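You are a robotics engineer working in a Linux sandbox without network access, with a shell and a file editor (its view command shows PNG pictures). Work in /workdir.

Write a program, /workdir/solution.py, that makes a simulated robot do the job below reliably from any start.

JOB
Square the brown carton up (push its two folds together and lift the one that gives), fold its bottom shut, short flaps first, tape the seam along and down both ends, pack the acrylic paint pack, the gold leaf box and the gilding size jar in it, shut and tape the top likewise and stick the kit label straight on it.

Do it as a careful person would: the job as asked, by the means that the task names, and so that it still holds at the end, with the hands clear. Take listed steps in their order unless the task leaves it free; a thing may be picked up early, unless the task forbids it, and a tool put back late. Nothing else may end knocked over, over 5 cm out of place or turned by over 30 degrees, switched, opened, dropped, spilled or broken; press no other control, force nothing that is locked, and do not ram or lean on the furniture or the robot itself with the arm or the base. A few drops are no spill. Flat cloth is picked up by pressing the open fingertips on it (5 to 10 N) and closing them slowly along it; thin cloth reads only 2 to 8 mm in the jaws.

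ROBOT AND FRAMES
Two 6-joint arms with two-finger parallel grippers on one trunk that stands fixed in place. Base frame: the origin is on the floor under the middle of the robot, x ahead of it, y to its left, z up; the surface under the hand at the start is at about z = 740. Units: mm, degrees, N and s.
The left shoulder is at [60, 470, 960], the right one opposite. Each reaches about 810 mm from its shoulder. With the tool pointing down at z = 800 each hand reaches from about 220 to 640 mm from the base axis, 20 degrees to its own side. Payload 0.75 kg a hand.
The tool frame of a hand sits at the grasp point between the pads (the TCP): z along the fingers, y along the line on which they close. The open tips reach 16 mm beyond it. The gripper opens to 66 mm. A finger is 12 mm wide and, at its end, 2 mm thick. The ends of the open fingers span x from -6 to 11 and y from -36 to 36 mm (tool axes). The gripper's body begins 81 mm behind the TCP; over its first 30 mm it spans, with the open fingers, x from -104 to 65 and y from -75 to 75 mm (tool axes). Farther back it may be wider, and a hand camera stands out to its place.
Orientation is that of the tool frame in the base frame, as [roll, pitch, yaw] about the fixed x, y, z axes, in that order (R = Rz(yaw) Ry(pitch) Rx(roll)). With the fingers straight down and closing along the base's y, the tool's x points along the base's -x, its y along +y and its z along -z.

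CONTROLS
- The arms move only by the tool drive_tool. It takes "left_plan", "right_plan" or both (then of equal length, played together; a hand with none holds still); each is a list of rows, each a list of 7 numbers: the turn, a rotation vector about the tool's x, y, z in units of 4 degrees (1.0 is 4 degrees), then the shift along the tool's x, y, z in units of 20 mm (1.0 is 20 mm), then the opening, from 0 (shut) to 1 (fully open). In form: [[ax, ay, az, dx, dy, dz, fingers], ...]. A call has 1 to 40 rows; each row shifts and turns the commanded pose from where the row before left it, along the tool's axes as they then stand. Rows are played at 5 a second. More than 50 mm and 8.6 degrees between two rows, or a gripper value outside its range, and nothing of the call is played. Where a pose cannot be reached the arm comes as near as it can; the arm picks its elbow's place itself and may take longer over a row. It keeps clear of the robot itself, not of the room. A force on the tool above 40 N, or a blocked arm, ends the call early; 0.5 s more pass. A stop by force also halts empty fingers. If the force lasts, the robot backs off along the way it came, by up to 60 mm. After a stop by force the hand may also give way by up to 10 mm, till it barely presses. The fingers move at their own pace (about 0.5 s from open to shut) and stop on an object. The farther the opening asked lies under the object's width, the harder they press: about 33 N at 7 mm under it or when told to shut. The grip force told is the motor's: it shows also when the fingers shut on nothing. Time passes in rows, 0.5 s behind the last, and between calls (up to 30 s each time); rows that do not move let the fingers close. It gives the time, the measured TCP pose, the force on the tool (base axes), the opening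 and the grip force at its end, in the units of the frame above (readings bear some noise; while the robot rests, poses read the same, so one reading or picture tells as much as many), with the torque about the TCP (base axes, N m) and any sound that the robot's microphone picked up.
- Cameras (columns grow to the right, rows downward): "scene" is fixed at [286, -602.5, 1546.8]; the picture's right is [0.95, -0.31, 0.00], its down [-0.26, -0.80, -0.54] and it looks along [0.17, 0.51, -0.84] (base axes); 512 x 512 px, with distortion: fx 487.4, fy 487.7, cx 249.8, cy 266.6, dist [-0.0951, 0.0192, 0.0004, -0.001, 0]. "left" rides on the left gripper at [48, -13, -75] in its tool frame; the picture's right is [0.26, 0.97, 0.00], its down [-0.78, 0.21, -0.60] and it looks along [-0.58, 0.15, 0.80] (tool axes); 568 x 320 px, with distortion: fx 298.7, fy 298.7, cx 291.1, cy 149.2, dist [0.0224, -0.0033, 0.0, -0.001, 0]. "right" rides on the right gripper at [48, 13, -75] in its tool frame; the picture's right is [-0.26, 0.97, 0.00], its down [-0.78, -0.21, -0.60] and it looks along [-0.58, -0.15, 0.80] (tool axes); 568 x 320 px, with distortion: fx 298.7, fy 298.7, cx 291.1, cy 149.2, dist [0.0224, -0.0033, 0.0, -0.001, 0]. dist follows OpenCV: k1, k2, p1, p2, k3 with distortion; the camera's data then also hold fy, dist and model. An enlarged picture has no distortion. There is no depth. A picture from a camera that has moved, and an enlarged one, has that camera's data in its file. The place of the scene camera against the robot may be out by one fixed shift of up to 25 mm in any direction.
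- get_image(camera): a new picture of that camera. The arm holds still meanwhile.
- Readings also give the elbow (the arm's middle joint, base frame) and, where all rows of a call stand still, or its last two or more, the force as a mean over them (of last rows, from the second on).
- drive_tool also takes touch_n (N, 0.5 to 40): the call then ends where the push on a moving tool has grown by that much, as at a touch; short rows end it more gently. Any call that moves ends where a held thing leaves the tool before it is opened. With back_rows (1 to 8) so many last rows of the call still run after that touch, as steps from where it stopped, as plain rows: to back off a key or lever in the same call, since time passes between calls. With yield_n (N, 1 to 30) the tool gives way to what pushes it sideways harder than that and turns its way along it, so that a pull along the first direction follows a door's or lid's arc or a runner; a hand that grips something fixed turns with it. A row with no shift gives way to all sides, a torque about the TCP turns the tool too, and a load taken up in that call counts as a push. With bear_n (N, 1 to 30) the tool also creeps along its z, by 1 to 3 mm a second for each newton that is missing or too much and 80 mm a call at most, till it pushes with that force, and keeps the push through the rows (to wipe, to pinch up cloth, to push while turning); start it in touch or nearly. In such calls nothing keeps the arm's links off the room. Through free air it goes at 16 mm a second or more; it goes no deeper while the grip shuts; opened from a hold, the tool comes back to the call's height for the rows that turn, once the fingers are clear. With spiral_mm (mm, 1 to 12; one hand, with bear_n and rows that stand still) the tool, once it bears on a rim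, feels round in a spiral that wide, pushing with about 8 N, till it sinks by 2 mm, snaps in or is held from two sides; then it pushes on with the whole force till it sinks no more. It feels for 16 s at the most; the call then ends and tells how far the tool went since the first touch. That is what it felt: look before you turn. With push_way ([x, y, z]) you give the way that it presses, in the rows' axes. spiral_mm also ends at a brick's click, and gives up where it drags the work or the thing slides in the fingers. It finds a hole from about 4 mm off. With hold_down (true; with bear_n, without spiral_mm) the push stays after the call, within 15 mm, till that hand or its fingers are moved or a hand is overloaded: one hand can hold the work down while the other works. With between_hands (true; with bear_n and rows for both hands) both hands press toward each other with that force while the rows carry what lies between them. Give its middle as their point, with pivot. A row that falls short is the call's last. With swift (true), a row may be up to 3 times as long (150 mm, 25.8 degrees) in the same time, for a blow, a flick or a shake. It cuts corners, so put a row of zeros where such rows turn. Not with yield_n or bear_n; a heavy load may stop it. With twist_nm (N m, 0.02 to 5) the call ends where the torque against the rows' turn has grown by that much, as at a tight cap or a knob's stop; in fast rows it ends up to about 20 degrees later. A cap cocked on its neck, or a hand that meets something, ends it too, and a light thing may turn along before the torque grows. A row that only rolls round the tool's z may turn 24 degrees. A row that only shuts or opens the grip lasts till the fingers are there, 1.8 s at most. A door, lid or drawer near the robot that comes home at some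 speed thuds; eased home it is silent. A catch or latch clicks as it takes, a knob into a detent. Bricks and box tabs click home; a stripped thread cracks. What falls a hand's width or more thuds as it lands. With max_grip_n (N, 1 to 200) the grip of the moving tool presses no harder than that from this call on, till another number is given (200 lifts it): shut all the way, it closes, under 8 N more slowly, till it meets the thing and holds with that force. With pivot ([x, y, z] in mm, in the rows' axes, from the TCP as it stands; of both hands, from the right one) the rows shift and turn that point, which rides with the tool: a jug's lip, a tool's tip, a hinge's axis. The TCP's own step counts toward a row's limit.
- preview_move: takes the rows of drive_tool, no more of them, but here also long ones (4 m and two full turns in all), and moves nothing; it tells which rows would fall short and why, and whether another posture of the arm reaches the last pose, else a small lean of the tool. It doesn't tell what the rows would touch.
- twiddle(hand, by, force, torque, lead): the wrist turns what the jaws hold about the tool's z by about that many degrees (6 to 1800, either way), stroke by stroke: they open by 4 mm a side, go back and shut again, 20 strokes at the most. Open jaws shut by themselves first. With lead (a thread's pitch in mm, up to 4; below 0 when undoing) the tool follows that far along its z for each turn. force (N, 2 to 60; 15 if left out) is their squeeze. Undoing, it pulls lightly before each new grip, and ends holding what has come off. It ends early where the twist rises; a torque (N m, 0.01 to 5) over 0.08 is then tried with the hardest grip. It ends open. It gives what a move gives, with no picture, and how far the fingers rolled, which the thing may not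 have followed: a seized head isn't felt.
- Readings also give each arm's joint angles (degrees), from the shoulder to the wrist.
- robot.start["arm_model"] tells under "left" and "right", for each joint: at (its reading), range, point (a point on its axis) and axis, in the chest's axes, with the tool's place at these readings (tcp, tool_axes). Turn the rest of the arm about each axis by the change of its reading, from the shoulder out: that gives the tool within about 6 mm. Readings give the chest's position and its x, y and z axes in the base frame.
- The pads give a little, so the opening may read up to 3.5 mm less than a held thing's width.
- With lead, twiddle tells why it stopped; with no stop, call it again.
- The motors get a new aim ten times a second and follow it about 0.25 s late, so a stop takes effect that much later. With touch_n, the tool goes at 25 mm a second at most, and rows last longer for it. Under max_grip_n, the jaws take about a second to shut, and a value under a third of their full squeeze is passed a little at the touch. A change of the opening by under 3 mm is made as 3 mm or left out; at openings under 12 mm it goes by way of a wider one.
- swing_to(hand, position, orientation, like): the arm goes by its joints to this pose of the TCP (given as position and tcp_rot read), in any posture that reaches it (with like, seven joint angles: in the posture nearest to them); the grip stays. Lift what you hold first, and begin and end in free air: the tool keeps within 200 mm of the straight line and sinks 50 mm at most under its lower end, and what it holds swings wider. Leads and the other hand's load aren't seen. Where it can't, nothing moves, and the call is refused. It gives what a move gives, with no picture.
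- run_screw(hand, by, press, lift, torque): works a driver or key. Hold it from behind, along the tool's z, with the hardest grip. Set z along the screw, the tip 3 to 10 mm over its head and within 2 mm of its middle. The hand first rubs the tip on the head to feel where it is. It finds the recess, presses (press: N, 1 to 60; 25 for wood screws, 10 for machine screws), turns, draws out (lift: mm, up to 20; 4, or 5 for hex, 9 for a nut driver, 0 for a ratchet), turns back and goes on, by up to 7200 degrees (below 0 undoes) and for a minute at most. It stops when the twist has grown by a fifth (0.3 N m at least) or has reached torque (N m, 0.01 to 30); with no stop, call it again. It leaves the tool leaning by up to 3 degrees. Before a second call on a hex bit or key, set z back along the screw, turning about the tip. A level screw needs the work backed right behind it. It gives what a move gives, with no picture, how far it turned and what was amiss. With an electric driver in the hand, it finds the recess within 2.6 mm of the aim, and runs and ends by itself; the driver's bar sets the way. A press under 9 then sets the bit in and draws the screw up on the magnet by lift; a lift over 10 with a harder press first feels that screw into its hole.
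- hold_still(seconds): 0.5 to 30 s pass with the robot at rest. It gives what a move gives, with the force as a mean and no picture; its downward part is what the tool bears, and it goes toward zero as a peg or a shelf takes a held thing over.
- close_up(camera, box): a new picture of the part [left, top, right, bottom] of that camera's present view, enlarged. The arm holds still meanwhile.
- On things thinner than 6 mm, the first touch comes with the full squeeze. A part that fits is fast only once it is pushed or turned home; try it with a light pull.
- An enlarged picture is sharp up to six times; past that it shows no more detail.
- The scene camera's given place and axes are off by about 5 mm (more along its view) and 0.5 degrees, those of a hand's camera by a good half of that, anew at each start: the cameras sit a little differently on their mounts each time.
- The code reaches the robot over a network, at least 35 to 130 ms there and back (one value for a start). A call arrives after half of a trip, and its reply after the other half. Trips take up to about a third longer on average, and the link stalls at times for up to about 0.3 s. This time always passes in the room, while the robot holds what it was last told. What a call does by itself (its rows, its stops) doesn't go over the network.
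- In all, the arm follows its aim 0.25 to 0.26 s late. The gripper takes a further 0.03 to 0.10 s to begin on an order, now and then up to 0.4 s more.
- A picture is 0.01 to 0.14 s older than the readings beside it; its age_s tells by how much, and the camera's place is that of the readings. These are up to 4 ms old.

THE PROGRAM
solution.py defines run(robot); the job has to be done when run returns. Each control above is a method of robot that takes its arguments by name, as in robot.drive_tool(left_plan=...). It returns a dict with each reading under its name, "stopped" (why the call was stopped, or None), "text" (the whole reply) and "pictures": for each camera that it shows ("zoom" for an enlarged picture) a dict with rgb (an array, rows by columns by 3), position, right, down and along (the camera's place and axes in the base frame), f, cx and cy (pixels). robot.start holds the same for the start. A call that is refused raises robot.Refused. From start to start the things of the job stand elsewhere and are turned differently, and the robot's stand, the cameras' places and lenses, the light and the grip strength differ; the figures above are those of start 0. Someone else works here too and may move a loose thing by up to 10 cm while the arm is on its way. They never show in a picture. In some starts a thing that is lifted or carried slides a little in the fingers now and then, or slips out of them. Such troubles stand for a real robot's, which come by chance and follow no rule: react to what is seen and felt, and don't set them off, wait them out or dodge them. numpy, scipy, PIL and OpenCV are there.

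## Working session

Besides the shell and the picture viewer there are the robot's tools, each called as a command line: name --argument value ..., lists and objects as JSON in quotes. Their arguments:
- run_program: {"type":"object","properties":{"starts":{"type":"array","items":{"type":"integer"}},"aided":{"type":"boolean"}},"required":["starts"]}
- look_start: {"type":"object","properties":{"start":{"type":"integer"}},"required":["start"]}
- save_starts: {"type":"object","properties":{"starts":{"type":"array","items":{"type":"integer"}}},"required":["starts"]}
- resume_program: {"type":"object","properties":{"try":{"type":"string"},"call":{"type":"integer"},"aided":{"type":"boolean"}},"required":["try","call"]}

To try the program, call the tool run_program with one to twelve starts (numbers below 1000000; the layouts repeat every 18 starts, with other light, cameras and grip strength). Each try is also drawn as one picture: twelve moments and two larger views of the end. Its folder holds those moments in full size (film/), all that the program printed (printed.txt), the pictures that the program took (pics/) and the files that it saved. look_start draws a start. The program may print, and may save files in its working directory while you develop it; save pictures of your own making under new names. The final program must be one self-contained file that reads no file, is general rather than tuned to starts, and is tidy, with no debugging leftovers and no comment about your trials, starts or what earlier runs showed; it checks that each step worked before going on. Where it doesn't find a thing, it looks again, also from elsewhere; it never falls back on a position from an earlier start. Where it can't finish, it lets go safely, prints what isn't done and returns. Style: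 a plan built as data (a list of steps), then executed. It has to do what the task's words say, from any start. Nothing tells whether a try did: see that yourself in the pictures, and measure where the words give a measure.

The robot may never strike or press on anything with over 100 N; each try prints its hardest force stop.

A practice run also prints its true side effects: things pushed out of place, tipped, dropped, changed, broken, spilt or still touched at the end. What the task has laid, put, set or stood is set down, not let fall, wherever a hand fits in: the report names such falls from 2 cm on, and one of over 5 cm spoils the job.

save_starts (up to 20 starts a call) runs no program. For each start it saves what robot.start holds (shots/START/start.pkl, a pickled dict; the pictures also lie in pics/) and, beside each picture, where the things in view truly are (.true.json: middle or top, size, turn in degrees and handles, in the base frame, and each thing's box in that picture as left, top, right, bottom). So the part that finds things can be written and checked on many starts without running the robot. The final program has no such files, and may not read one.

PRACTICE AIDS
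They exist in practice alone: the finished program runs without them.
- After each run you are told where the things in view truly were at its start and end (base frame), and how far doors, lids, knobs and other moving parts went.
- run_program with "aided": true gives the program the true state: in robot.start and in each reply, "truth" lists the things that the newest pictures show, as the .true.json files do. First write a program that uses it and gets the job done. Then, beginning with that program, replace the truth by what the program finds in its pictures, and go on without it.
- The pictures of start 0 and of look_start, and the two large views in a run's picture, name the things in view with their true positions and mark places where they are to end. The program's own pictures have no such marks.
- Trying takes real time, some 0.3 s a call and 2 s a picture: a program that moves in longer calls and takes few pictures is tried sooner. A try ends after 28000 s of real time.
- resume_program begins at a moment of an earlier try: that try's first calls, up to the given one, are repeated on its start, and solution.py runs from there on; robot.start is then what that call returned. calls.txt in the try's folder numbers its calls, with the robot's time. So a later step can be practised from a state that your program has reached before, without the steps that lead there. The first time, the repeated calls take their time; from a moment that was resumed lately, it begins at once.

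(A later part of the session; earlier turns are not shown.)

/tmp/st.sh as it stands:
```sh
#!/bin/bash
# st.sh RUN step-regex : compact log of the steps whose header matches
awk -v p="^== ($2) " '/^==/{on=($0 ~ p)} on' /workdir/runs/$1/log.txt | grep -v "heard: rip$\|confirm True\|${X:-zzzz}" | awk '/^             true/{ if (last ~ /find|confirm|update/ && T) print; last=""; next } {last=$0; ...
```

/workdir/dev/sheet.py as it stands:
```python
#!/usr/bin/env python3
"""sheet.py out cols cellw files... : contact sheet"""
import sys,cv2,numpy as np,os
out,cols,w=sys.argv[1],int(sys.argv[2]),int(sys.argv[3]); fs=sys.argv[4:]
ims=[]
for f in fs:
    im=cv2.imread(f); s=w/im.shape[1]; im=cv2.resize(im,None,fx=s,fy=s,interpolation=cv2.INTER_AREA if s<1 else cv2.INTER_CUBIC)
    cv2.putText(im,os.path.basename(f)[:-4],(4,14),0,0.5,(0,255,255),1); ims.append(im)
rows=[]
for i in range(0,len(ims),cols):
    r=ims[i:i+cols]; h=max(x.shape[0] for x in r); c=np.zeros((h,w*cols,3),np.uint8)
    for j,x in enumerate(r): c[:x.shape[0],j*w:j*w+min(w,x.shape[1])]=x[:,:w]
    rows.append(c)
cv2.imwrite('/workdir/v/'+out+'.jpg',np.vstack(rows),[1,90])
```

```bash
cd /workdir; T=1 W=150 /tmp/st.sh 097_start93 '18' | sed 's/tilt 0 //; s/\] \[[-0-9 ]*\]$/]/; s/ dq.*//'
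```

```text
== 18 fold the long top flaps (call 661, t 0)
 673 press r [396 -147 836] e[3.7 -3.1 2.1] r0.3 F[2 0 5] w65.5 q[44 30 88 0 62 8]
 674 in l [253 -141 894] e[-1 -0.9 -0.1] r0.3 F[-4 14 0] w33.8 q[79 45 55 -24 57 31]
 true up [368.2 -162.2 792.3] az 125.4 sh 92 fl [-8 90 -8 96]
 676 shut l [254 -141 894] e[-0.3 -1.5 -0.2] r0.3 F[-3 15 -1] w2.4 q[79 45 55 -24 57 31]
 true up [368.1 -162.2 792.3] az 125.4 sh 92 fl [-8 90 -10 96]
 678 fold l [300 -107 859] e[-3.3 -1.8 1.5] r0.8 F[-9 9 6] w2.5 q[50 52 78 97 62 -47]
 true up [367.7 -161.7 792.2] az 125.0 sh 92 fl [-12 91 73 97]
 680 leave r [393 -145 878] e[0.4 -1.3 0.2] r0.3 F[2 2 -5] w66.0 q[44 26 85 0 69 8]
 true up [367.7 -161.7 792.2] az 124.9 sh 92 fl [-12 88 73 89]
 682 leave r [393 -144 943] e[0.8 -0.1 0.7] r0.5 F[9 7 1] w66.0 q[46 11 97 -4 54 11]
 true up [367.7 -161.8 792.2] az 124.9 sh 92 fl [-12 88 73 89]
 683 update None [118/121 d0.7 n1 p3] up [370.7 -156.3 792.2] az 125.1 sh 92 fl [-10 88 76 88]
 true up [370.9 -157.6 792.2] az 125.1 sh 92 fl [-12 88 73 89]
 693 in r [491 -176 897] e[1.4 -0.9 3.6] r0.7 F[2 2 3] w34.0 q[19 52 47 41 101 79]
 true up [368.6 -162.2 792.4] az 125.0 sh 92 fl [-12 88 74 89]
 695 shut r [490 -177 896] e[0.8 -1.4 2.3] r0.4 F[3 1 5] w2.4 q[19 52 47 41 101 79]
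 true up [368.3 -162.4 792.5] az 124.7 sh 92 fl [-11 88 74 89]
 697 fold r [457 -206 890] e[14.6 2.9 24.2] r3.1 F[12 6 20] w17.5 q[9 30 116 97 68 -38]
 true up [365.5 -165.4 792.6] az 121.2 sh 92 fl [33 88 76 89]
 699 leave l [302 -107 857] e[-1.4 -2.4 0] r1.1 F[-5 4 4] w12.4 q[50 53 77 97 63 -47]
 true up [376.3 -158.6 792.2] az 117.1 sh 92 fl [49 96 64 89]
 701 leave l [329 -54 864] e[4.2 1.9 -4.1] r0.9 F[8 -8 -6] w14.6 q[43 48 85 95 67 -49]
 true up [379.2 -153.2 792.2] az 115.7 sh 92 fl [63 89 43 88]
 702 update None [43/48 d1.3 n10 p3] up [382.2 -147.8 792.2] az 115.8 sh 92 fl [66 88 45 88]
 true up [382.3 -149 792.3] az 115.9 sh 92 fl [63 89 43 88]
 712 catch l [344 -98 877] e[-3.6 -2.5 7.5] r0.8 F[-2 2 7] w63.7 q[60 36 80 27 25 -38]
 713 leave r [443 -211 866] e[0.8 -2.4 0.1] r0.4 F[1 -1 2] w14.5 q[9 31 118 95 67 -41]
 true up [379.3 -153.4 792.1] az 115.7 sh 92 fl [64 89 54 88]
 715 leave r [435 -261 882] e[-0.1 0.3 0.7] r0.3 F[7 0 -6] w14.5 q[1 27 121 88 72 -39]
 true up [379.3 -153.4 792.1] az 115.7 sh 92 fl [64 89 54 88]
 717 press l [344 -96 857] e[-6.8 -2 5.2] r0.6 F[6 -10 8] w52.2 q[59 38 81 31 23 -42]
 717 find None [57/66 d1.2 n11 p3] up [381.2 -146.5 792.2] az 115.5 sh 92 fl [90 90 90 90]
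 true up [381.2 -147.3 792.4] az 115.6 sh 92 fl [84 90 81 89]
end 720 {'left': 31.3, 'right': 31.5} real 989
```

```bash
cd /workdir; python dev/sheet.py a 4 380 runs/097_start93/snap_06{79,96,98}*.jpg runs/097_start93/snap_0700*.jpg; ls runs/097_start93/pics | head -50 | tr '\n' ' '
```

```text
713_right.json 713_right.png 717_zoom.json 717_zoom.png 718_left.json 718_left.png 719_right.json 719_right.png 722_zoom.json 722_zoom.png 723_left.json 723_left.png 724_right.json 724_right.png 727_zoom.json 727_zoom.png 729_zoom.json 729_zoom.png 731_zoom.json 731_zoom.png 733_zoom.json 733_zoom.png 735_zoom.json 735_zoom.png 736_zoom.json 736_zoom.png 737_left.json 737_left.png 738_right.json 738_right.png 746_zoom.json 746_zoom.png 748_zoom.json 748_zoom.png 750_zoom.json 750_zoom.png 752_zoom.json 752_zoom.png 755_zoom.json 755_zoom.png 756_zoom.json 756_zoom.png 757_left.json 757_left.png 758_right.json 758_right.png 767_zoom.json 767_zoom.png 769_zoom.json 769_zoom.png 
```

View /workdir/v/a.jpg

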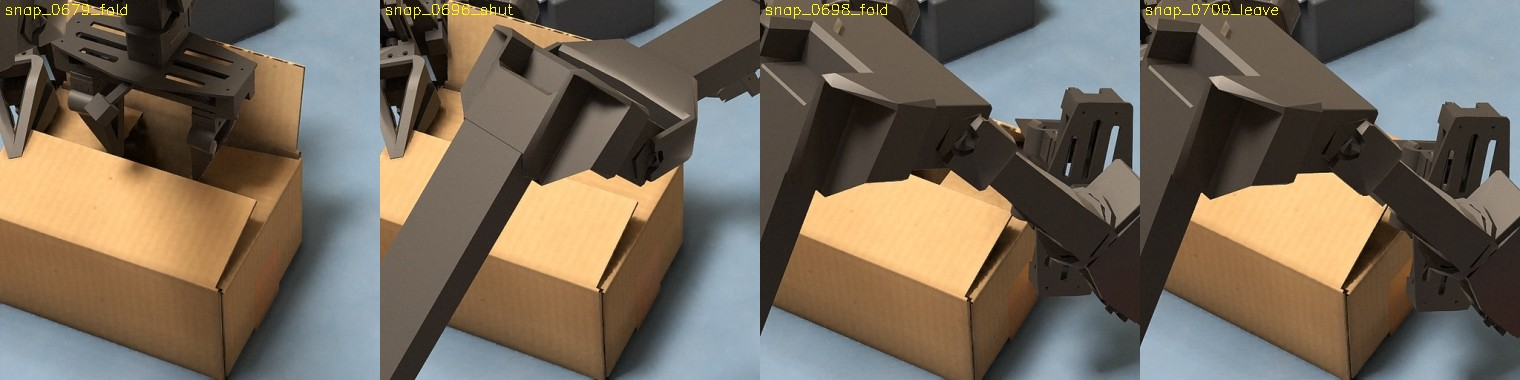

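```bash
cd /workdir; cp -r src dev/src_v5; wc src/*.py; cat src/build.sh; cat /tmp/st.sh; cat /tmp/dall.sh; cat /tmp/ed.py; ls; ls tries | tail -5
```

```text
    66    288   4638 src/dev_common.py
   168    645   9605 src/dev_log.py
    65    286   3947 src/dry.py
    54    205   2883 src/off.py
   196    707   5685 src/s1_geom.py
   481   2549  21239 src/s2_arm.py
   269   1477  11646 src/s3_world.py
   300   1771  15144 src/s4_1pic.py
   287   1531  14475 src/s4_2eyes.py
  1117   6002  50043 src/s5_steps.py
   153    512   5212 src/s6_main.py
  3156  15973 144517 total
#!/bin/bash
# build.sh 'json cfg' extra files...
cd /workdir/src; echo "$1" > cfg.json; shift
cat s1_geom.py s2_arm.py s3_world.py s4_*.py s5_*.py s6_main.py dev_common.py dev_log.py "$@" > ../solution.py
python -m py_compile ../solution.py
python - <<'P'
import json,pickle
c=json.load(open('cfg.json'))
if c.get('from'): print('resume',c['from'],pickle.load(open(f"/workdir/runs/{c['from']}/ck{c['first']:02d}.pkl",'rb'))['n'])
P
#!/bin/bash
# st.sh RUN step-regex : compact log of the steps whose header matches
awk -v p="^== ($2) " '/^==/{on=($0 ~ p)} on' /workdir/runs/$1/log.txt | grep -v "heard: rip$\|confirm True\|${X:-zzzz}" | awk '/^             true/{ if (last ~ /find|confirm|update/ && T) print; last=""; next } {last=$0; print}' T=$T | sed 's/  */ /g; s/\. / /g; s/\.\]/]/g; s/\[ /[/g; s/ \]/]/g; s/, real [0-9]*//' | cut -c1-${W:-150}
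cd /workdir/src; export OMP_NUM_THREADS=1 OPENBLAS_NUM_THREADS=1
(timeout ${T:-560} python -u dry.py ${1:-0,1,2,3,4,5,6,7,8} > /tmp/d1.txt 2>&1 &  timeout ${T:-560} python -u dry.py ${2:-9,10,11,12,13,14,15,16,17} > /tmp/d2.txt 2>&1; wait); cat /tmp/d1.txt /tmp/d2.txt
def sub(f,a,b,n=1):
    s=open('/workdir/src/'+f).read(); assert s.count(a)>=1,(f,a); open('/workdir/src/'+f,'w').write(s.replace(a,b) if n==0 else s.replace(a,b,n))
def between(f,a,b,new):
    s=open('/workdir/src/'+f).read(); i=s.index(a); j=s.index(b,i) if b else len(s); open('/workdir/src/'+f,'w').write(s[:i]+new+s[j:])
__pycache__
dev
pics
runs
shots
solution.py
src
start0
vls: cannot access 'tries': No such file or directory
```

```bash
cd /workdir/src; cat s6_main.py
```

```text
# ---------------------------------------------------------------------------- checks

def seen_carton(job):
    job.eyes.find(job.scene.carton)
    return job.scene.carton


def is_squared(carton):
    return abs(carton.shear - 90) < 13


def lies_ready(job):
    carton = seen_carton(job)
    return is_squared(carton) or erecting_move(job, carton).spare > 0


def is_open(job):
    return seen_carton(job).shear >= GAPING


def is_square(job):
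    return is_squared(seen_carton(job))


def is_set(job, standing, work):
    carton = seen_carton(job)
    return carton.stands == standing and work(job, carton).spare > 0


def stands_for_sealing(job):
    return is_set(job, True, sealing_move)


def is_turned(job):
    return is_set(job, False, standing_move) or job.scene.carton.stands_on_bottom


def is_top_up(job):
    return is_set(job, True, packing_move) and job.scene.carton.stands_on_bottom


def flaps_within(job, walls, least, most):
    angles = seen_carton(job).flaps[0, list(walls)]
    return least < angles.min() and angles.max() < most


def is_shut(job):
    """Whether all flaps are down; a hand that holds them has to bear on both sides of the seam."""
    if not flaps_within(job, range(4), 70, 100):
        return False
    _, across, up = place(invert(top_of(job.scene.carton)), origin(job.left.pose))
    return job.left.is_free or (abs(across) < 19 and 0 < up < 20)


def is_taped(job):
    return is_shut(job) and not job.holds_flaps and all(tape_shows(job, arm) for arm in job.rig.arms)


def gun_is_back(job):
    return job.held is None and job.scene.gun.name not in job.homes


def is_packed(job, index):
    seen_carton(job)
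    item = job.scene.items[index]
    return item.slot is not None and item_shows(job, item)


def is_labelled(job):
    seen_carton(job)
    skew = label_skew(job)
    return skew is not None and abs(skew) < 10


def hands_are_clear(job):
    return all(gaps(arm.body(), job.scene.boxes()) > 20 for arm in job.rig.arms)


# ---------------------------------------------------------------------------- the plan

class Step(NamedTuple):
    name: str
    do: Callable
    check: Callable
    anchor: bool = False    # after a setback, the work goes on from the last anchor


def sealing(end):
    return [Step(f"fold the short {end} flaps", fold_short_flaps,
                 partial(flaps_within, walls=(LEFT, RIGHT), least=55, most=100)),
            Step(f"fold the long {end} flaps", fold_long_flaps, is_shut),
            Step(f"tape the {end}", tape_seam, is_taped),
            Step("have the tape gun back in its place", return_gun, gun_is_back, anchor=True)]


def spreading(kind, walls):
    return Step(f"spread the {kind} flaps", partial(spread_flaps, walls=walls),
                partial(flaps_within, walls=walls, least=-90, most=-12))


PLAN = [
    Step("find the things", lambda job: job.eyes.survey(), lambda job: not job.scene.unseen, anchor=True),
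    Step("lay the flat carton ready", lay_carton_ready, lies_ready, anchor=True),
    Step("push its folds together and lift the one that gives", open_carton, is_open),
    Step("square the carton up", square_carton, is_square),
    Step("stand it bottom up", partial(set_carton, standing=True, places=sealing_places, work=sealing_move),
         stands_for_sealing, anchor=True),
    *sealing("bottom"),
    Step("lay it on its side", partial(set_carton, standing=False, places=turning_places, work=standing_move),
         is_turned, anchor=True),
    Step("stand it top up", partial(set_carton, standing=True, places=packing_places, work=packing_move),
         is_top_up),
    spreading("long", (NEAR, FAR)),
    spreading("short", (LEFT, RIGHT)),
    *(Step(f"pack the {item.name}", partial(pack_item, index=index), partial(is_packed, index=index))
      for index, item in enumerate(Scene().items)),
    Step("draw it over for taping", tow_to_sealing, stands_for_sealing, anchor=True),
    *sealing("top"),
    Step("make room for the label", make_room_for_label, partial(is_set, standing=True, work=label_move),
         anchor=True),
    Step("stick the label on", stick_label, is_labelled),
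    Step("take the hands clear", clear_hands, hands_are_clear, anchor=True),
]
MOST_RETRIES = 3


def work_through(job, plan):
    """Carry out the steps, going back after setbacks; returns those that are not done."""
    index, begun, retries = 0, 0, [0] * len(plan)
    while index < len(plan):
        step, job.retries = plan[index], retries[index]
        try:
            if index >= begun or not step.check(job):
                begun = max(begun, index + 1)
                step.do(job)
                require(step.check(job), "it has not worked")
            index += 1
        except (Trouble, ValueError) as trouble:
            print(f"Setback at '{step.name}': {trouble}")
            with suppress(Trouble, ValueError):
                job.let_go()
            retries[index] += 1
            if retries[index] > MOST_RETRIES:
                break
            while index and not plan[index].anchor:
                index -= 1
    return plan[index:]


def run(robot):
    job = Job(robot)
    for step in work_through(job, PLAN):
        print("Not done:", step.name)
```

```bash
cd /workdir/src; sed -n 1,560p s5_steps.py
```

```text
# ---------------------------------------------------------------------------- shared moves

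class Grasp(NamedTuple):
    """How a hand holds a thing."""
    arm: Arm
    pose: np.ndarray    # of the hand, in the thing's frame
    width: float
    opening: float      # with which the hand comes to the thing
    squeeze: float
    load: Load

    @property
    def holds(self):
        return self.arm.width > self.width - 4


class Job:
    """The robot at work, with what it knows and what it holds."""

    def __init__(self, robot):
        self.rig = Rig(robot)
        self.scene = Scene()
        self.eyes = Eyes(self.rig, self.scene)
        self.left, self.right = self.rig.arms
        self.held = None        # a thing in hand, the grasp, and the pose it was taken from
        self.homes = {}         # where things that have slipped were taken from
        self.holds_flaps = False    # which spring open when they are let go
        self.retries = 0        # of the present step

    def begin(self, *tracks):
        """Bring the arms to the starts of their tracks."""
        for track in tracks:
            self.rig.travel(track.arm, track.rows[0, :6], self.scene.room(), track.rows[0, 6])

    def play(self, name, *tracks, **options):
        self.rig.play(*(track[name] for track in tracks), **options)

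    def close_in(self, *tracks):
        self.play("near", *tracks)
        self.rig.settle(*(track.arm for track in tracks))

    def approach(self, *tracks):
        self.begin(*tracks)
        self.close_in(*tracks)

    def reach(self, thing, plan, what, hands=2):
        """Plan a move, clear its way and bring the hands of its first tracks close to the thing;
        all over again if the thing then turns out to be elsewhere."""
        for attempt in range(6):
            move = feasible(plan(), what)
            if move.cartons and make_way(self, move):
                continue
            tracks = move.tracks[:hands]
            idle = self.rig.other(tracks[0].arm)
            if idle.is_free and ball_gaps(tracks[0].balls(), idle.body()).min() < (40 if hands == 2 else 150):
                self.eyes.rest(idle, origin(thing.pose))
            self.begin(*tracks)
            if self.eyes.confirm(thing, 2, attempt):
                self.close_in(*tracks)
                if self.eyes.confirm(thing, 5, attempt):
                    return move
                self.rig.play(*(track["near"].reversed() for track in tracks))
            self.eyes.find(thing)
        raise Trouble(f"the {thing.name} does not stay in one place")

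    def pick_up(self, thing, grasp, track):
        arm = grasp.arm
        self.play("in", track)
        require(np.linalg.norm(arm.miss) < 8, f"the hand does not get round the {thing.name}")
        self.play("shut", track, max_grip_n=grasp.squeeze)
        require(abs(arm.width - grasp.width) < 4, f"the jaws have missed the {thing.name}")
        self.held = thing, grasp, self.homes.pop(thing.name, arm.target @ invert(grasp.pose))
        arm.load, thing.pose = grasp.load, None
        self.play("lift", track)
        self.check_hold()

    def check_hold(self):
        thing, grasp, _ = self.held
        require(grasp.holds, f"the {thing.name} has slipped")

    def set_down(self, track):
        """Set down the thing in hand; returns its pose."""
        _, grasp, _ = self.held
        self.approach(track)
        self.check_hold()
        self.play("down", track)
        pose = grasp.arm.target @ invert(grasp.pose)
        self.held, grasp.arm.load = None, Load()
        self.play("open", track)
        self.play("leave", track)
        return pose

    def put_back(self):
        thing, grasp, home = self.held
        self.set_down(feasible(put_track(grasp, home, self.scene.room()), f"put the {thing.name} back"))
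        thing.pose = home

    def draw_back(self, arm):
        """Ease the hand's push, open it a little if it is empty, and take it up and back."""
        grip = arm.row[6] if arm.load.weight else min(1, (arm.width + 12) / JAWS)
        ways = ((50, 0), (40, 40), (0, 50), (0, 0))
        if not arm.load.weight and arm.row[6] == 0:
            ways = ((10, 60), (0, 40)) + ways
        legs = ({"away": [Key(arm.target, grip, rows=4), Key(shift(z=up) @ arm.target @ back(out), grip)]}
                for up, out in ways)
        self.play("away", feasible(best_track(arm, legs, Room([]), start=arm.row), "draw back"))

    def notice_loss(self):
        """If the thing in hand is gone, expect it under the hand; returns it if that is on the table."""
        if not self.held or self.held[1].holds:
            return None
        (thing, grasp, home), carton = self.held, self.scene.carton
        thing.pose = shift(*(origin(grasp.arm.pose) - origin(home @ grasp.pose))[:2]) @ home
        self.held, self.homes[thing.name], grasp.arm.load = None, home, Load()
        if isinstance(thing, Item) and carton.stands_on_bottom and carton.is_under(origin(thing.pose)):
            return thing.settle_in(carton, thing.pose)
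        return thing

    def let_go(self):
        """Put back what is in hand, free both hands, and look for what has slipped."""
        lost = None
        for arm in (self.right, self.left):
            for _ in range(3):
                lost = self.notice_loss() or lost
                with suppress(Trouble):
                    self.draw_back(arm)
                    if self.held and self.held[1].arm is arm:
                        self.put_back()
                    break
        if self.holds_flaps:
            self.scene.carton, self.holds_flaps = self.scene.carton.sprung(), False
        if lost:
            self.eyes.find(lost)


class Move(NamedTuple):
    """Tracks for the hands, and the shapes that the carton goes through meanwhile."""
    tracks: tuple
    cartons: tuple = ()
    limit: float = AMPLE
    grasp: Grasp = None
    cramps: Callable = None     # tells of an item whether it would be hard to get at afterwards

    @property
    def spare(self):
        return min([self.limit] + [track.spare for track in self.tracks])

    def carton_balls(self):
        return np.array([as_balls(np.vstack([panel.dots(25) for panel in carton.boxes()]))
                         for carton in self.cartons])

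    def heeding(self, room):
        """The move, rated also by how near the carton comes to the things in the room."""
        if self.spare <= 0:
            return self
        balls = self.carton_balls()
        gap = gaps(balls, room.boxes)
        return self._replace(limit=min(self.limit, leeway(gap.min() + max(0, AMPLE - gap[0]) + 2),
                                       room.loose_gaps(balls[1:] if len(balls) > 1 else balls).min() - 3))

    def touches(self, item):
        balls = [track.balls() for track in self.tracks] + [self.carton_balls()] * bool(self.cartons)
        return (min(gaps(each, [item.box()]).min() for each in balls) < IN_THE_WAY
                or bool(self.cramps and self.cramps(item)))


def best_track(arm, variants, room, **how):
    return best_of(Track(arm, legs, room, **how) for legs in variants)


def feasible(option, what):
    require(option is not None and option.spare > 0, f"no room or reach to {what}")
    return option


def pick_track(grasp, poses, room, lift=80):
    """The best way to take a thing from above, as if it had one of these poses."""
    def legs(pose):
        def key(opening, up=0, **how):
            return Key(shift(z=up) @ pose @ grasp.pose, opening, **how)

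        return {"near": [key(grasp.opening, 90), key(grasp.opening, 40)], "in": [key(grasp.opening, pace=10)],
                "shut": [key(0), key(0, rows=7)], "lift": [key(0, lift, pace=15)]}

    return best_track(grasp.arm, map(legs, poses), room)


def put_track(grasp, pose, room, clear=80):
    def key(opening, up=0, **how):
        return Key(shift(z=up) @ pose @ grasp.pose, opening, **how)

    held, loose = grasp.width / JAWS, min(1, (grasp.width + 10) / JAWS)
    legs = {"near": [key(held, clear), key(held, 14)], "down": [key(held, 1, pace=4)],
            "open": [key(loose, rows=3)], "leave": [key(loose, clear + 10, pace=15)]}
    track = Track(grasp.arm, legs, room, load=grasp.load)
    if track.rows is not None:
        track.rows[:track.spans["down"][-1].stop, 6] = 0
    return track


def work_room(scene):
    """The obstacles for work on the carton."""
    return Room(scene.boxes(scene.carton, *scene.items), [item.box() for item in scene.loose_items()])


def make_way(job, *moves):
    """Set aside the loose items that lie in the way of these moves; tells if there were any."""
    for count in range(2 * len(job.scene.items)):
        blocking = [item for item in job.scene.loose_items() if any(m.touches(item) for m in moves)]
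        if not blocking:
            return count > 0
        set_aside(job, blocking, moves)
    raise Trouble("things remain in the way")


# ---------------------------------------------------------------------------- moving the carton

class Hold(NamedTuple):
    """A hand on the carton: its pose (or one for each stage), opening and push in the carton's frame."""
    pose: np.ndarray
    grip: float
    push: np.ndarray
    friction: float = 0.0       # that the hand has to overcome on the way
    give: float = 0.0           # how far the carton yields before the hand holds it


def carrying(hold, way):
    """A hand that takes the carton along by pressing on it."""
    hands, pushes = way @ hold.pose, way[:, :3, :3] @ hold.push

    def key(stage, gap=0, lift=0, pressed=0, pull=NOWHERE, **how):
        return Key(shift(*(lift * Z - gap * unit(pushes[stage]))) @ hands[stage], hold.grip,
                   pressed * pushes[stage] + pull, **how)

    steps = np.diff(origin(hands), axis=0)
    pulls = hold.friction * steps / (np.linalg.norm(steps, axis=1, keepdims=True) + .1)
    return {"near": [key(0, hold.give + 30, 40), key(0, hold.give + 15)],
            "take": [key(0, pace=6), key(0, pressed=1, rows=3)],
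            "move": [key(stage, pressed=1, pull=pull, pace=12) for stage, pull in enumerate(pulls, 1)]
            + [key(-1, pressed=1)],
            "leave": [key(-1, rows=3), key(-1, hold.give + 15, pace=15), key(-1, hold.give + 30, 40)]}


def carry_move(job, carton, way, left_ways, right_ways):
    """The best of each hand's ways to take the carton through the poses of `way`."""
    room = work_room(job.scene)
    move = Move((), tuple(replace(carton, pose=pose) for pose in way)).heeding(room)
    for arm, variants in ((job.left, left_ways), (job.right, right_ways)):
        if move.spare > 0:
            move = move._replace(tracks=move.tracks + (best_track(arm, variants, room),))
    return move


def carry(job, move, pinched):
    job.play("take", *move.tracks, max_grip_n=HARDEST)
    if pinched:
        check_pinch(*job.rig.arms)
    job.play("move", *move.tracks)
    job.rig.settle(*job.rig.arms, within=2.5)
    job.scene.carton = move.cartons[-1].upright()
    job.play("leave", *move.tracks)


def level_ways(first, last):
    """Ways along the table from one pose to the other; the turn and the sideways shift each come
    all along, late or early."""
    shares = np.linspace(0, 1, 9)
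    timings = [timing.clip(0, 1) for timing in (shares, (shares - .4) / .6, shares / .6)]
    for sideways, turned in itertools.product(timings, timings):
        way = blend(first, last, turned)
        way[:, :3, 3] = origin(first) + np.c_[shares, sideways, shares] * (origin(last) - origin(first))
        yield way


def drag_move(job, carton, goal):
    """Both hands press the lying carton flat and take it along."""
    flat, give = Carton.lying(carton.base, FLAT), WIDTH * sin(carton.shear - FLAT)

    def ways(side, spots, way):
        for (dip, toward), (x, y) in itertools.product(((58, 70), (50, 50), (50, 90), (38, 65)), spots):
            hand = invert(flat.pose) @ flat.base @ shift(x, y, 14) @ aim(-side * toward, dip)
            yield carrying(Hold(hand, 0, -8 * Y, 4, give), way)

    return best_of(carry_move(job, flat, way, ways(1, ((-20, 50), (-90, 50), (-90, -30), (-100, 80)), way),
                              ways(-1, ((-20, -190), (-90, -190)), way))
                   for way in level_ways(flat.pose, goal.pose))


def tow_move(job, carton, goal):
    """Each hand sets a long flap of the open carton upright and draws it along the table."""
    def legs(side, style, way):
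        wall = NEAR if side > 0 else FAR
        first, last = carton.flaps[0, wall], goal.flaps[0, wall]

        def key(pose, angle, grip=0, out=0, **how):
            return Key(flap_grip(pose, side, angle, *style) @ back(out), grip, **how)

        start, end = way[0], way[-1]
        bends = np.r_[np.linspace(first, last + (last - first) * .8, 8), last]
        return {"near": [key(start, first, .6, 55), key(start, first, .6, 35)],
                "take": [key(start, first, .6, pace=10), key(start, first), key(start, first, rows=5)],
                "move": [key(start, angle, rows=3) for angle in bends]
                + [key(pose, last, pace=12) for pose in way[1:]],
                "leave": [key(end, last, .5, rows=3), key(end, last, .5, 55)]}

    return best_of(carry_move(job, goal, way, *([legs(side, style, way) for style in FLAP_STYLES]
                                                for side in (1, -1)))
                   for way in level_ways(carton.pose, goal.pose))


def lift_move(job, carton, goal):
    """Both hands squeeze the short walls, lift the carton and set it down as the goal has it."""
    start, end = carton.pose, goal.pose
    swivel = wrap(heading(end) - heading(start))
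    tip = turn_of(invert(rot_z(swivel) @ start) @ end)[0]
    shares = np.linspace(0, 1, 9)
    poses = rot_z(shares * swivel) @ start @ rot_x(shares * tip)
    poses[:, :3, 3] = origin(blend(start, end, np.minimum(2 * shares, 1)))
    poses[:, 2, 3] = TABLE + 180 if abs(tip) > 45 else start[2, 3] + 20
    ups = [pose[2, :3].round() for pose in (start, end)]
    spot = np.clip(ups[0] + ups[1], -1, 1) * (0, 24, 28)
    left = math.copysign(1, start[1, 0])
    way = np.array([start, *poses, end])

    def ways(side):
        level = shift(*(spot + side * (LENGTH / 2 + 6) * X)) @ aim(90 + 90 * side, 0)
        for *leans, roll in itertools.product((0, 16, -16), (0, 16, -16), (0, 180)):
            hands = level @ rot_y(np.interp(np.r_[0, shares, 1], (0, 1), leans)) @ rot_z(roll)
            yield carrying(Hold(hands, .72, -side * 8 * X), way)

    return carry_move(job, carton, way, ways(left), ways(-left))


def relocate(job, mover, goals, work, what):
    """Bring the carton to the first of the goals that leaves room for `work`."""
    def option(goal):
        planned = work(job, goal.upright())
        if planned.spare <= 0:
            return planned, planned
        move = mover(job, job.scene.carton, goal)
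        return move._replace(limit=min(move.limit, planned.spare)), planned

    move, planned = best_of(map(option, goals), lambda pair: pair[0].spare)
    make_way(job, feasible(move, what), planned)
    goal = move.cartons[-1]
    move = job.reach(job.scene.carton, lambda: mover(job, job.scene.carton, goal), what)
    carry(job, move, pinched=mover is tow_move)


def turning_places(scene):
    nearest = max(355, scene.near_edge + 85)
    return [(x, y, toward) for toward in (90, 102) for x in (nearest, nearest + 25)
            for y in (-100, -60, -140, -20, -180)]


def sealing_places(scene):
    nearest = max(370, scene.near_edge + 80)
    return [(x, y, toward) for toward in (126, 123, 129, 120) for x in (nearest, nearest + 15)
            for y in (-145, -130, -160)]


def packing_places(scene):
    nearest = max(335, scene.near_edge + 65)
    return [(x, y, toward) for x in (nearest, nearest + 20) for y in (-20, 10, -50, 40) for toward in (90, 102)]


def tip_move(job, carton, places):
    return best_of(lift_move(job, carton, carton.tipped().moved_to(*p)) for p in places)


def set_carton(job, standing, places, work):
    """Set the carton down at one of the places, standing or lying as asked. If that takes a quarter
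    turn, its top goes away from the robot."""
    carton = job.scene.carton
    turned = carton if carton.stands == standing else carton.tipped()
    relocate(job, lift_move, [turned.moved_to(*p) for p in places(job.scene)], work, "turn the carton")


def standing_move(job, carton):
    return tip_move(job, carton, packing_places(job.scene)[:6])


# ---------------------------------------------------------------------------- squaring up

OVERBEND = 132.0
PRISING = ((82, 22), (88, 26), (76, 28))    # the finger's slope and its squeeze, try by try
GAPING = 15.0       # angle between the walls from which the jaws fit round the raised fold
# Angles between the walls as the carton is opened, each with its share of the squeeze.
OPENING = {"squeeze": ((FLAT, .15), (FLAT, .5), (FLAT, 1)),
           "lift": ((5, 1), (10, 1), (18, .8), (30, .6)),
           "open": ((42, .35), (54, .2), (66, .15), (66, .15)),
           "ease": ((54, .1), (42, .05), (30, 0), (22, 0))}
STRADDLE = 30.0     # how far from the fold a fingertip presses on the top wall


def backing_legs(carton, stages, roll):
    """A fingertip on the table backs the left fold, with a push for each angle between the walls."""
    base = carton.base

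    def key(angle=carton.shear, push=0, press=5, off=0, up=0, **how):
        dip = 54 - max(0, angle - 40) * .17
        return Key(base @ shift(0, LENGTH / 2 + 1 + off, 1.5 + up) @ aim(-80, dip, roll), 0,
                   -push * base[:3, 1] - press * Z, **how)

    last = list(stages.values())[-1][-1][0]
    return {"near": [key(press=0, off=20, up=60), key(press=0, off=16, up=13)],
            "down": [key(press=0, off=6, rows=4), key(off=6, rows=2)],
            "touch": [key(rows=4)],
            **{name: [key(*stage, rows=2) for stage in own] for name, own in stages.items()},
            "leave": [key(last, press=0, off=off, up=up, rows=2) for off, up in ((8, 0), (20, 40), (20, 90))]
            if last < 45 else
            [key(last, press=0), key(last, press=0, off=60, up=60), key(40, press=0, off=130, up=170)]}


def prising_legs(carton, stages, dip, roll):
    """A fingertip feels for the table and lifts the right fold. The finger stands so steeply that its
    back meets the upper layer of card and cannot ride over it."""
    base = carton.base

    def key(angle=carton.shear, push=0, press=0, off=0, up=0, **how):
        low = np.interp(angle, (11, 30), (-2.2, 2))
        spot = shift(0, -LENGTH / 2 - 2 - off - WIDTH * cos(angle), low + WIDTH * sin(angle) + up)
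        return Key(base @ spot @ aim(80, np.interp(angle, (11, 45), (dip, 54)), roll), 0,
                   push * base[:3, 1] - press * Z, **how)

    last = stages["ease"][-1][0]
    return {"near": [key(FLAT, off=20, up=60), key(FLAT, off=20, up=12)],
            "down": [key(FLAT, off=18, up=-3, rows=4), key(FLAT, press=3, off=18, up=-3, rows=2)],
            "touch": [key(off=-1, rows=8)],
            **{name: [key(*stage, rows=3) for stage in own] for name, own in stages.items()},
            "leave": [key(last, off=16, rows=3), key(last, off=30, up=40), key(last, off=30, up=90)]}


def straddling_legs(carton, rise, dip, roll):
    """The open jaws straddle the raised fold, push it upright and press it over."""
    base = carton.base

    def key(angle, push=0, press=0, wider=0, out=0, rows=3):
        slope = np.interp(angle, (70, OVERBEND), (dip, max(dip, 64)))
        wedge = max(angle, slope)
        width = min(JAWS, (STRADDLE * sin(wedge) + CARD * (1 + cos(wedge))) / cos(wedge - slope))
        spot = shift(0, STRADDLE - LENGTH / 2 - WIDTH * cos(angle) - width / 2 * sin(slope),
                     2 * CARD + WIDTH * sin(angle) - width / 2 * cos(slope))
        return Key(base @ spot @ aim(82, slope, roll) @ back(out), min(1, (width + wider) / JAWS),
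                   push * base[:3, 1] - press * Z, rows=rows)

    first = carton.shear
    return {"near": [key(first, wider=20, out=out, rows=1) for out in (70, 40)],
            "down": [key(first, wider=20), key(first, wider=20, rows=1)],
            "touch": [key(first)],
            "lift": [key(angle, push, 2) for angle, push in rise],
            "hold": [key(88, 3, 22)],
            "bend": [key(angle, 0, press) for angle, press in ((100, 20), (110, 15), (120, 9), (OVERBEND, 4))],
            "leave": [key(angle, rows=2) for angle in range(124, 85, -9)]
            + [key(88, wider=12, out=15), key(88, wider=12, out=70)]}


def shearing_move(job, carton, widest, stages, ways):
    """The left hand backs the carton while the right one shears it in the best of the ways."""
    room = work_room(job.scene)
    cartons = tuple(Carton.lying(carton.base, angle) for angle in np.linspace(carton.shear, widest, 6))
    move = Move((), cartons).heeding(room)
    if move.spare <= 0:
        return move
    backs = (backing_legs(carton, stages, roll) for roll in (80, -100))
    return move._replace(tracks=(best_track(job.left, backs, room), best_track(job.right, ways, room)))


def opening_move(job, carton):
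    dip, squeeze = PRISING[job.retries % len(PRISING)]
    stages = {name: [(max(angle, carton.shear), share * squeeze) for angle, share in own]
              for name, own in OPENING.items()}
    return shearing_move(job, carton, 66, stages, (prising_legs(carton, stages, dip, roll) for roll in (-80, 100)))


def square_move(job, carton):
    rise = [(angle, 3) for angle in np.linspace(carton.shear, 88, 7)[1:]]
    return shearing_move(job, carton, OVERBEND, {"lift": rise},
                         (straddling_legs(carton, rise, dip, roll) for dip in (54, 64) for roll in (-90, 90)))


def erecting_move(job, carton):
    """All that it still takes to open the carton, square it and stand it up, to rate the place."""
    move = opening_move(job, carton) if carton.shear < GAPING else Move(())
    if move.spare > 0:
        squaring = square_move(job, Carton.lying(carton.base, max(carton.shear, 22)))
        move = Move(move.tracks + squaring.tracks, squaring.cartons, squaring.limit)
    if move.spare > 0:
        stood = tip_move(job, Carton.lying(carton.base, 90), sealing_places(job.scene)[:2])
        move = move._replace(limit=min(move.limit, stood.spare))
    return move


def lay_carton_ready(job):
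    nearest = max(335, job.scene.near_edge + 75)
    places = sorted(itertools.product(nearest + vec(0, 20, 40, 60), range(-260, -19, 10),
                                      range(-24, 25, 12)),
                    key=lambda p: math.hypot(p[0] - 385, p[1] + 125, 4 * p[2]))
    relocate(job, drag_move, [Carton.lying(shift(x, y, TABLE) @ rot_z(a), FLAT) for x, y, a in places],
             erecting_move, "square the carton")


def open_carton(job):
    """Push the two folds together and lift the right one, which gives."""
    carton, rig = job.scene.carton, job.rig

    def span():
        return np.linalg.norm(origin(job.left.pose) - origin(job.right.pose))

    if carton.shear >= GAPING:
        return
    left, right = job.reach(carton, lambda: opening_move(job, carton), "open the carton").tracks
    job.play("down", left, right)
    right = right.shifted(-job.right.miss * Z)
    job.play("touch", left, right)
    across = carton.base[:3, 1]
    left, right = (track.shifted(-(track.arm.miss @ across) * across) for track in (left, right))
    job.play("squeeze", left, right)
    require(all(arm.miss @ unit(arm.push) > -10 for arm in rig.arms), "a finger has slipped off its fold")
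    flat = span()
    job.play("lift", left, right)
    if span() > flat - 6:
        for name in ("lift", "squeeze"):
            rig.play(left[name].reversed(), right[name].reversed())
        raise Trouble("the fold does not give")
    job.play("open", left, right)
    job.scene.carton = Carton.lying(carton.base, 25)
    rig.wait(2)
    job.play("ease", left, right)
    job.play("leave", left, right)


def square_carton(job):
    """The walls spring back, so they are bent well past square."""
    carton = job.scene.carton
    left, right = job.reach(carton, lambda: square_move(job, carton), "square the carton").tracks
    for name in ("down", "touch", "lift"):
        job.play(name, left, right)
    job.scene.carton = Carton.lying(carton.base, 90)
    job.play("hold", right)
    job.play("leave", left)
    job.play("bend", right)
    job.rig.wait(8)
    job.play("leave", right)


# ---------------------------------------------------------------------------- flaps

SHORT_REST = 76.0
HARDEST = 200       # squeeze


def short_flap_move(job, carton):
    """Each hand pushes its short flap in and well past flat, so that it stays nearly flat."""
    way = ((15, 60, 0), (30, 60, 1), (45, 60, 2), (60, 58, 2), (75, 55, 3),
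           (90, 52, 3), (105, 48, 4), (120, 44, 4), (130, 42, 5))

    def legs(end, dip):
        first = min(carton.flaps[0, LEFT if end > 0 else RIGHT], 0)
```

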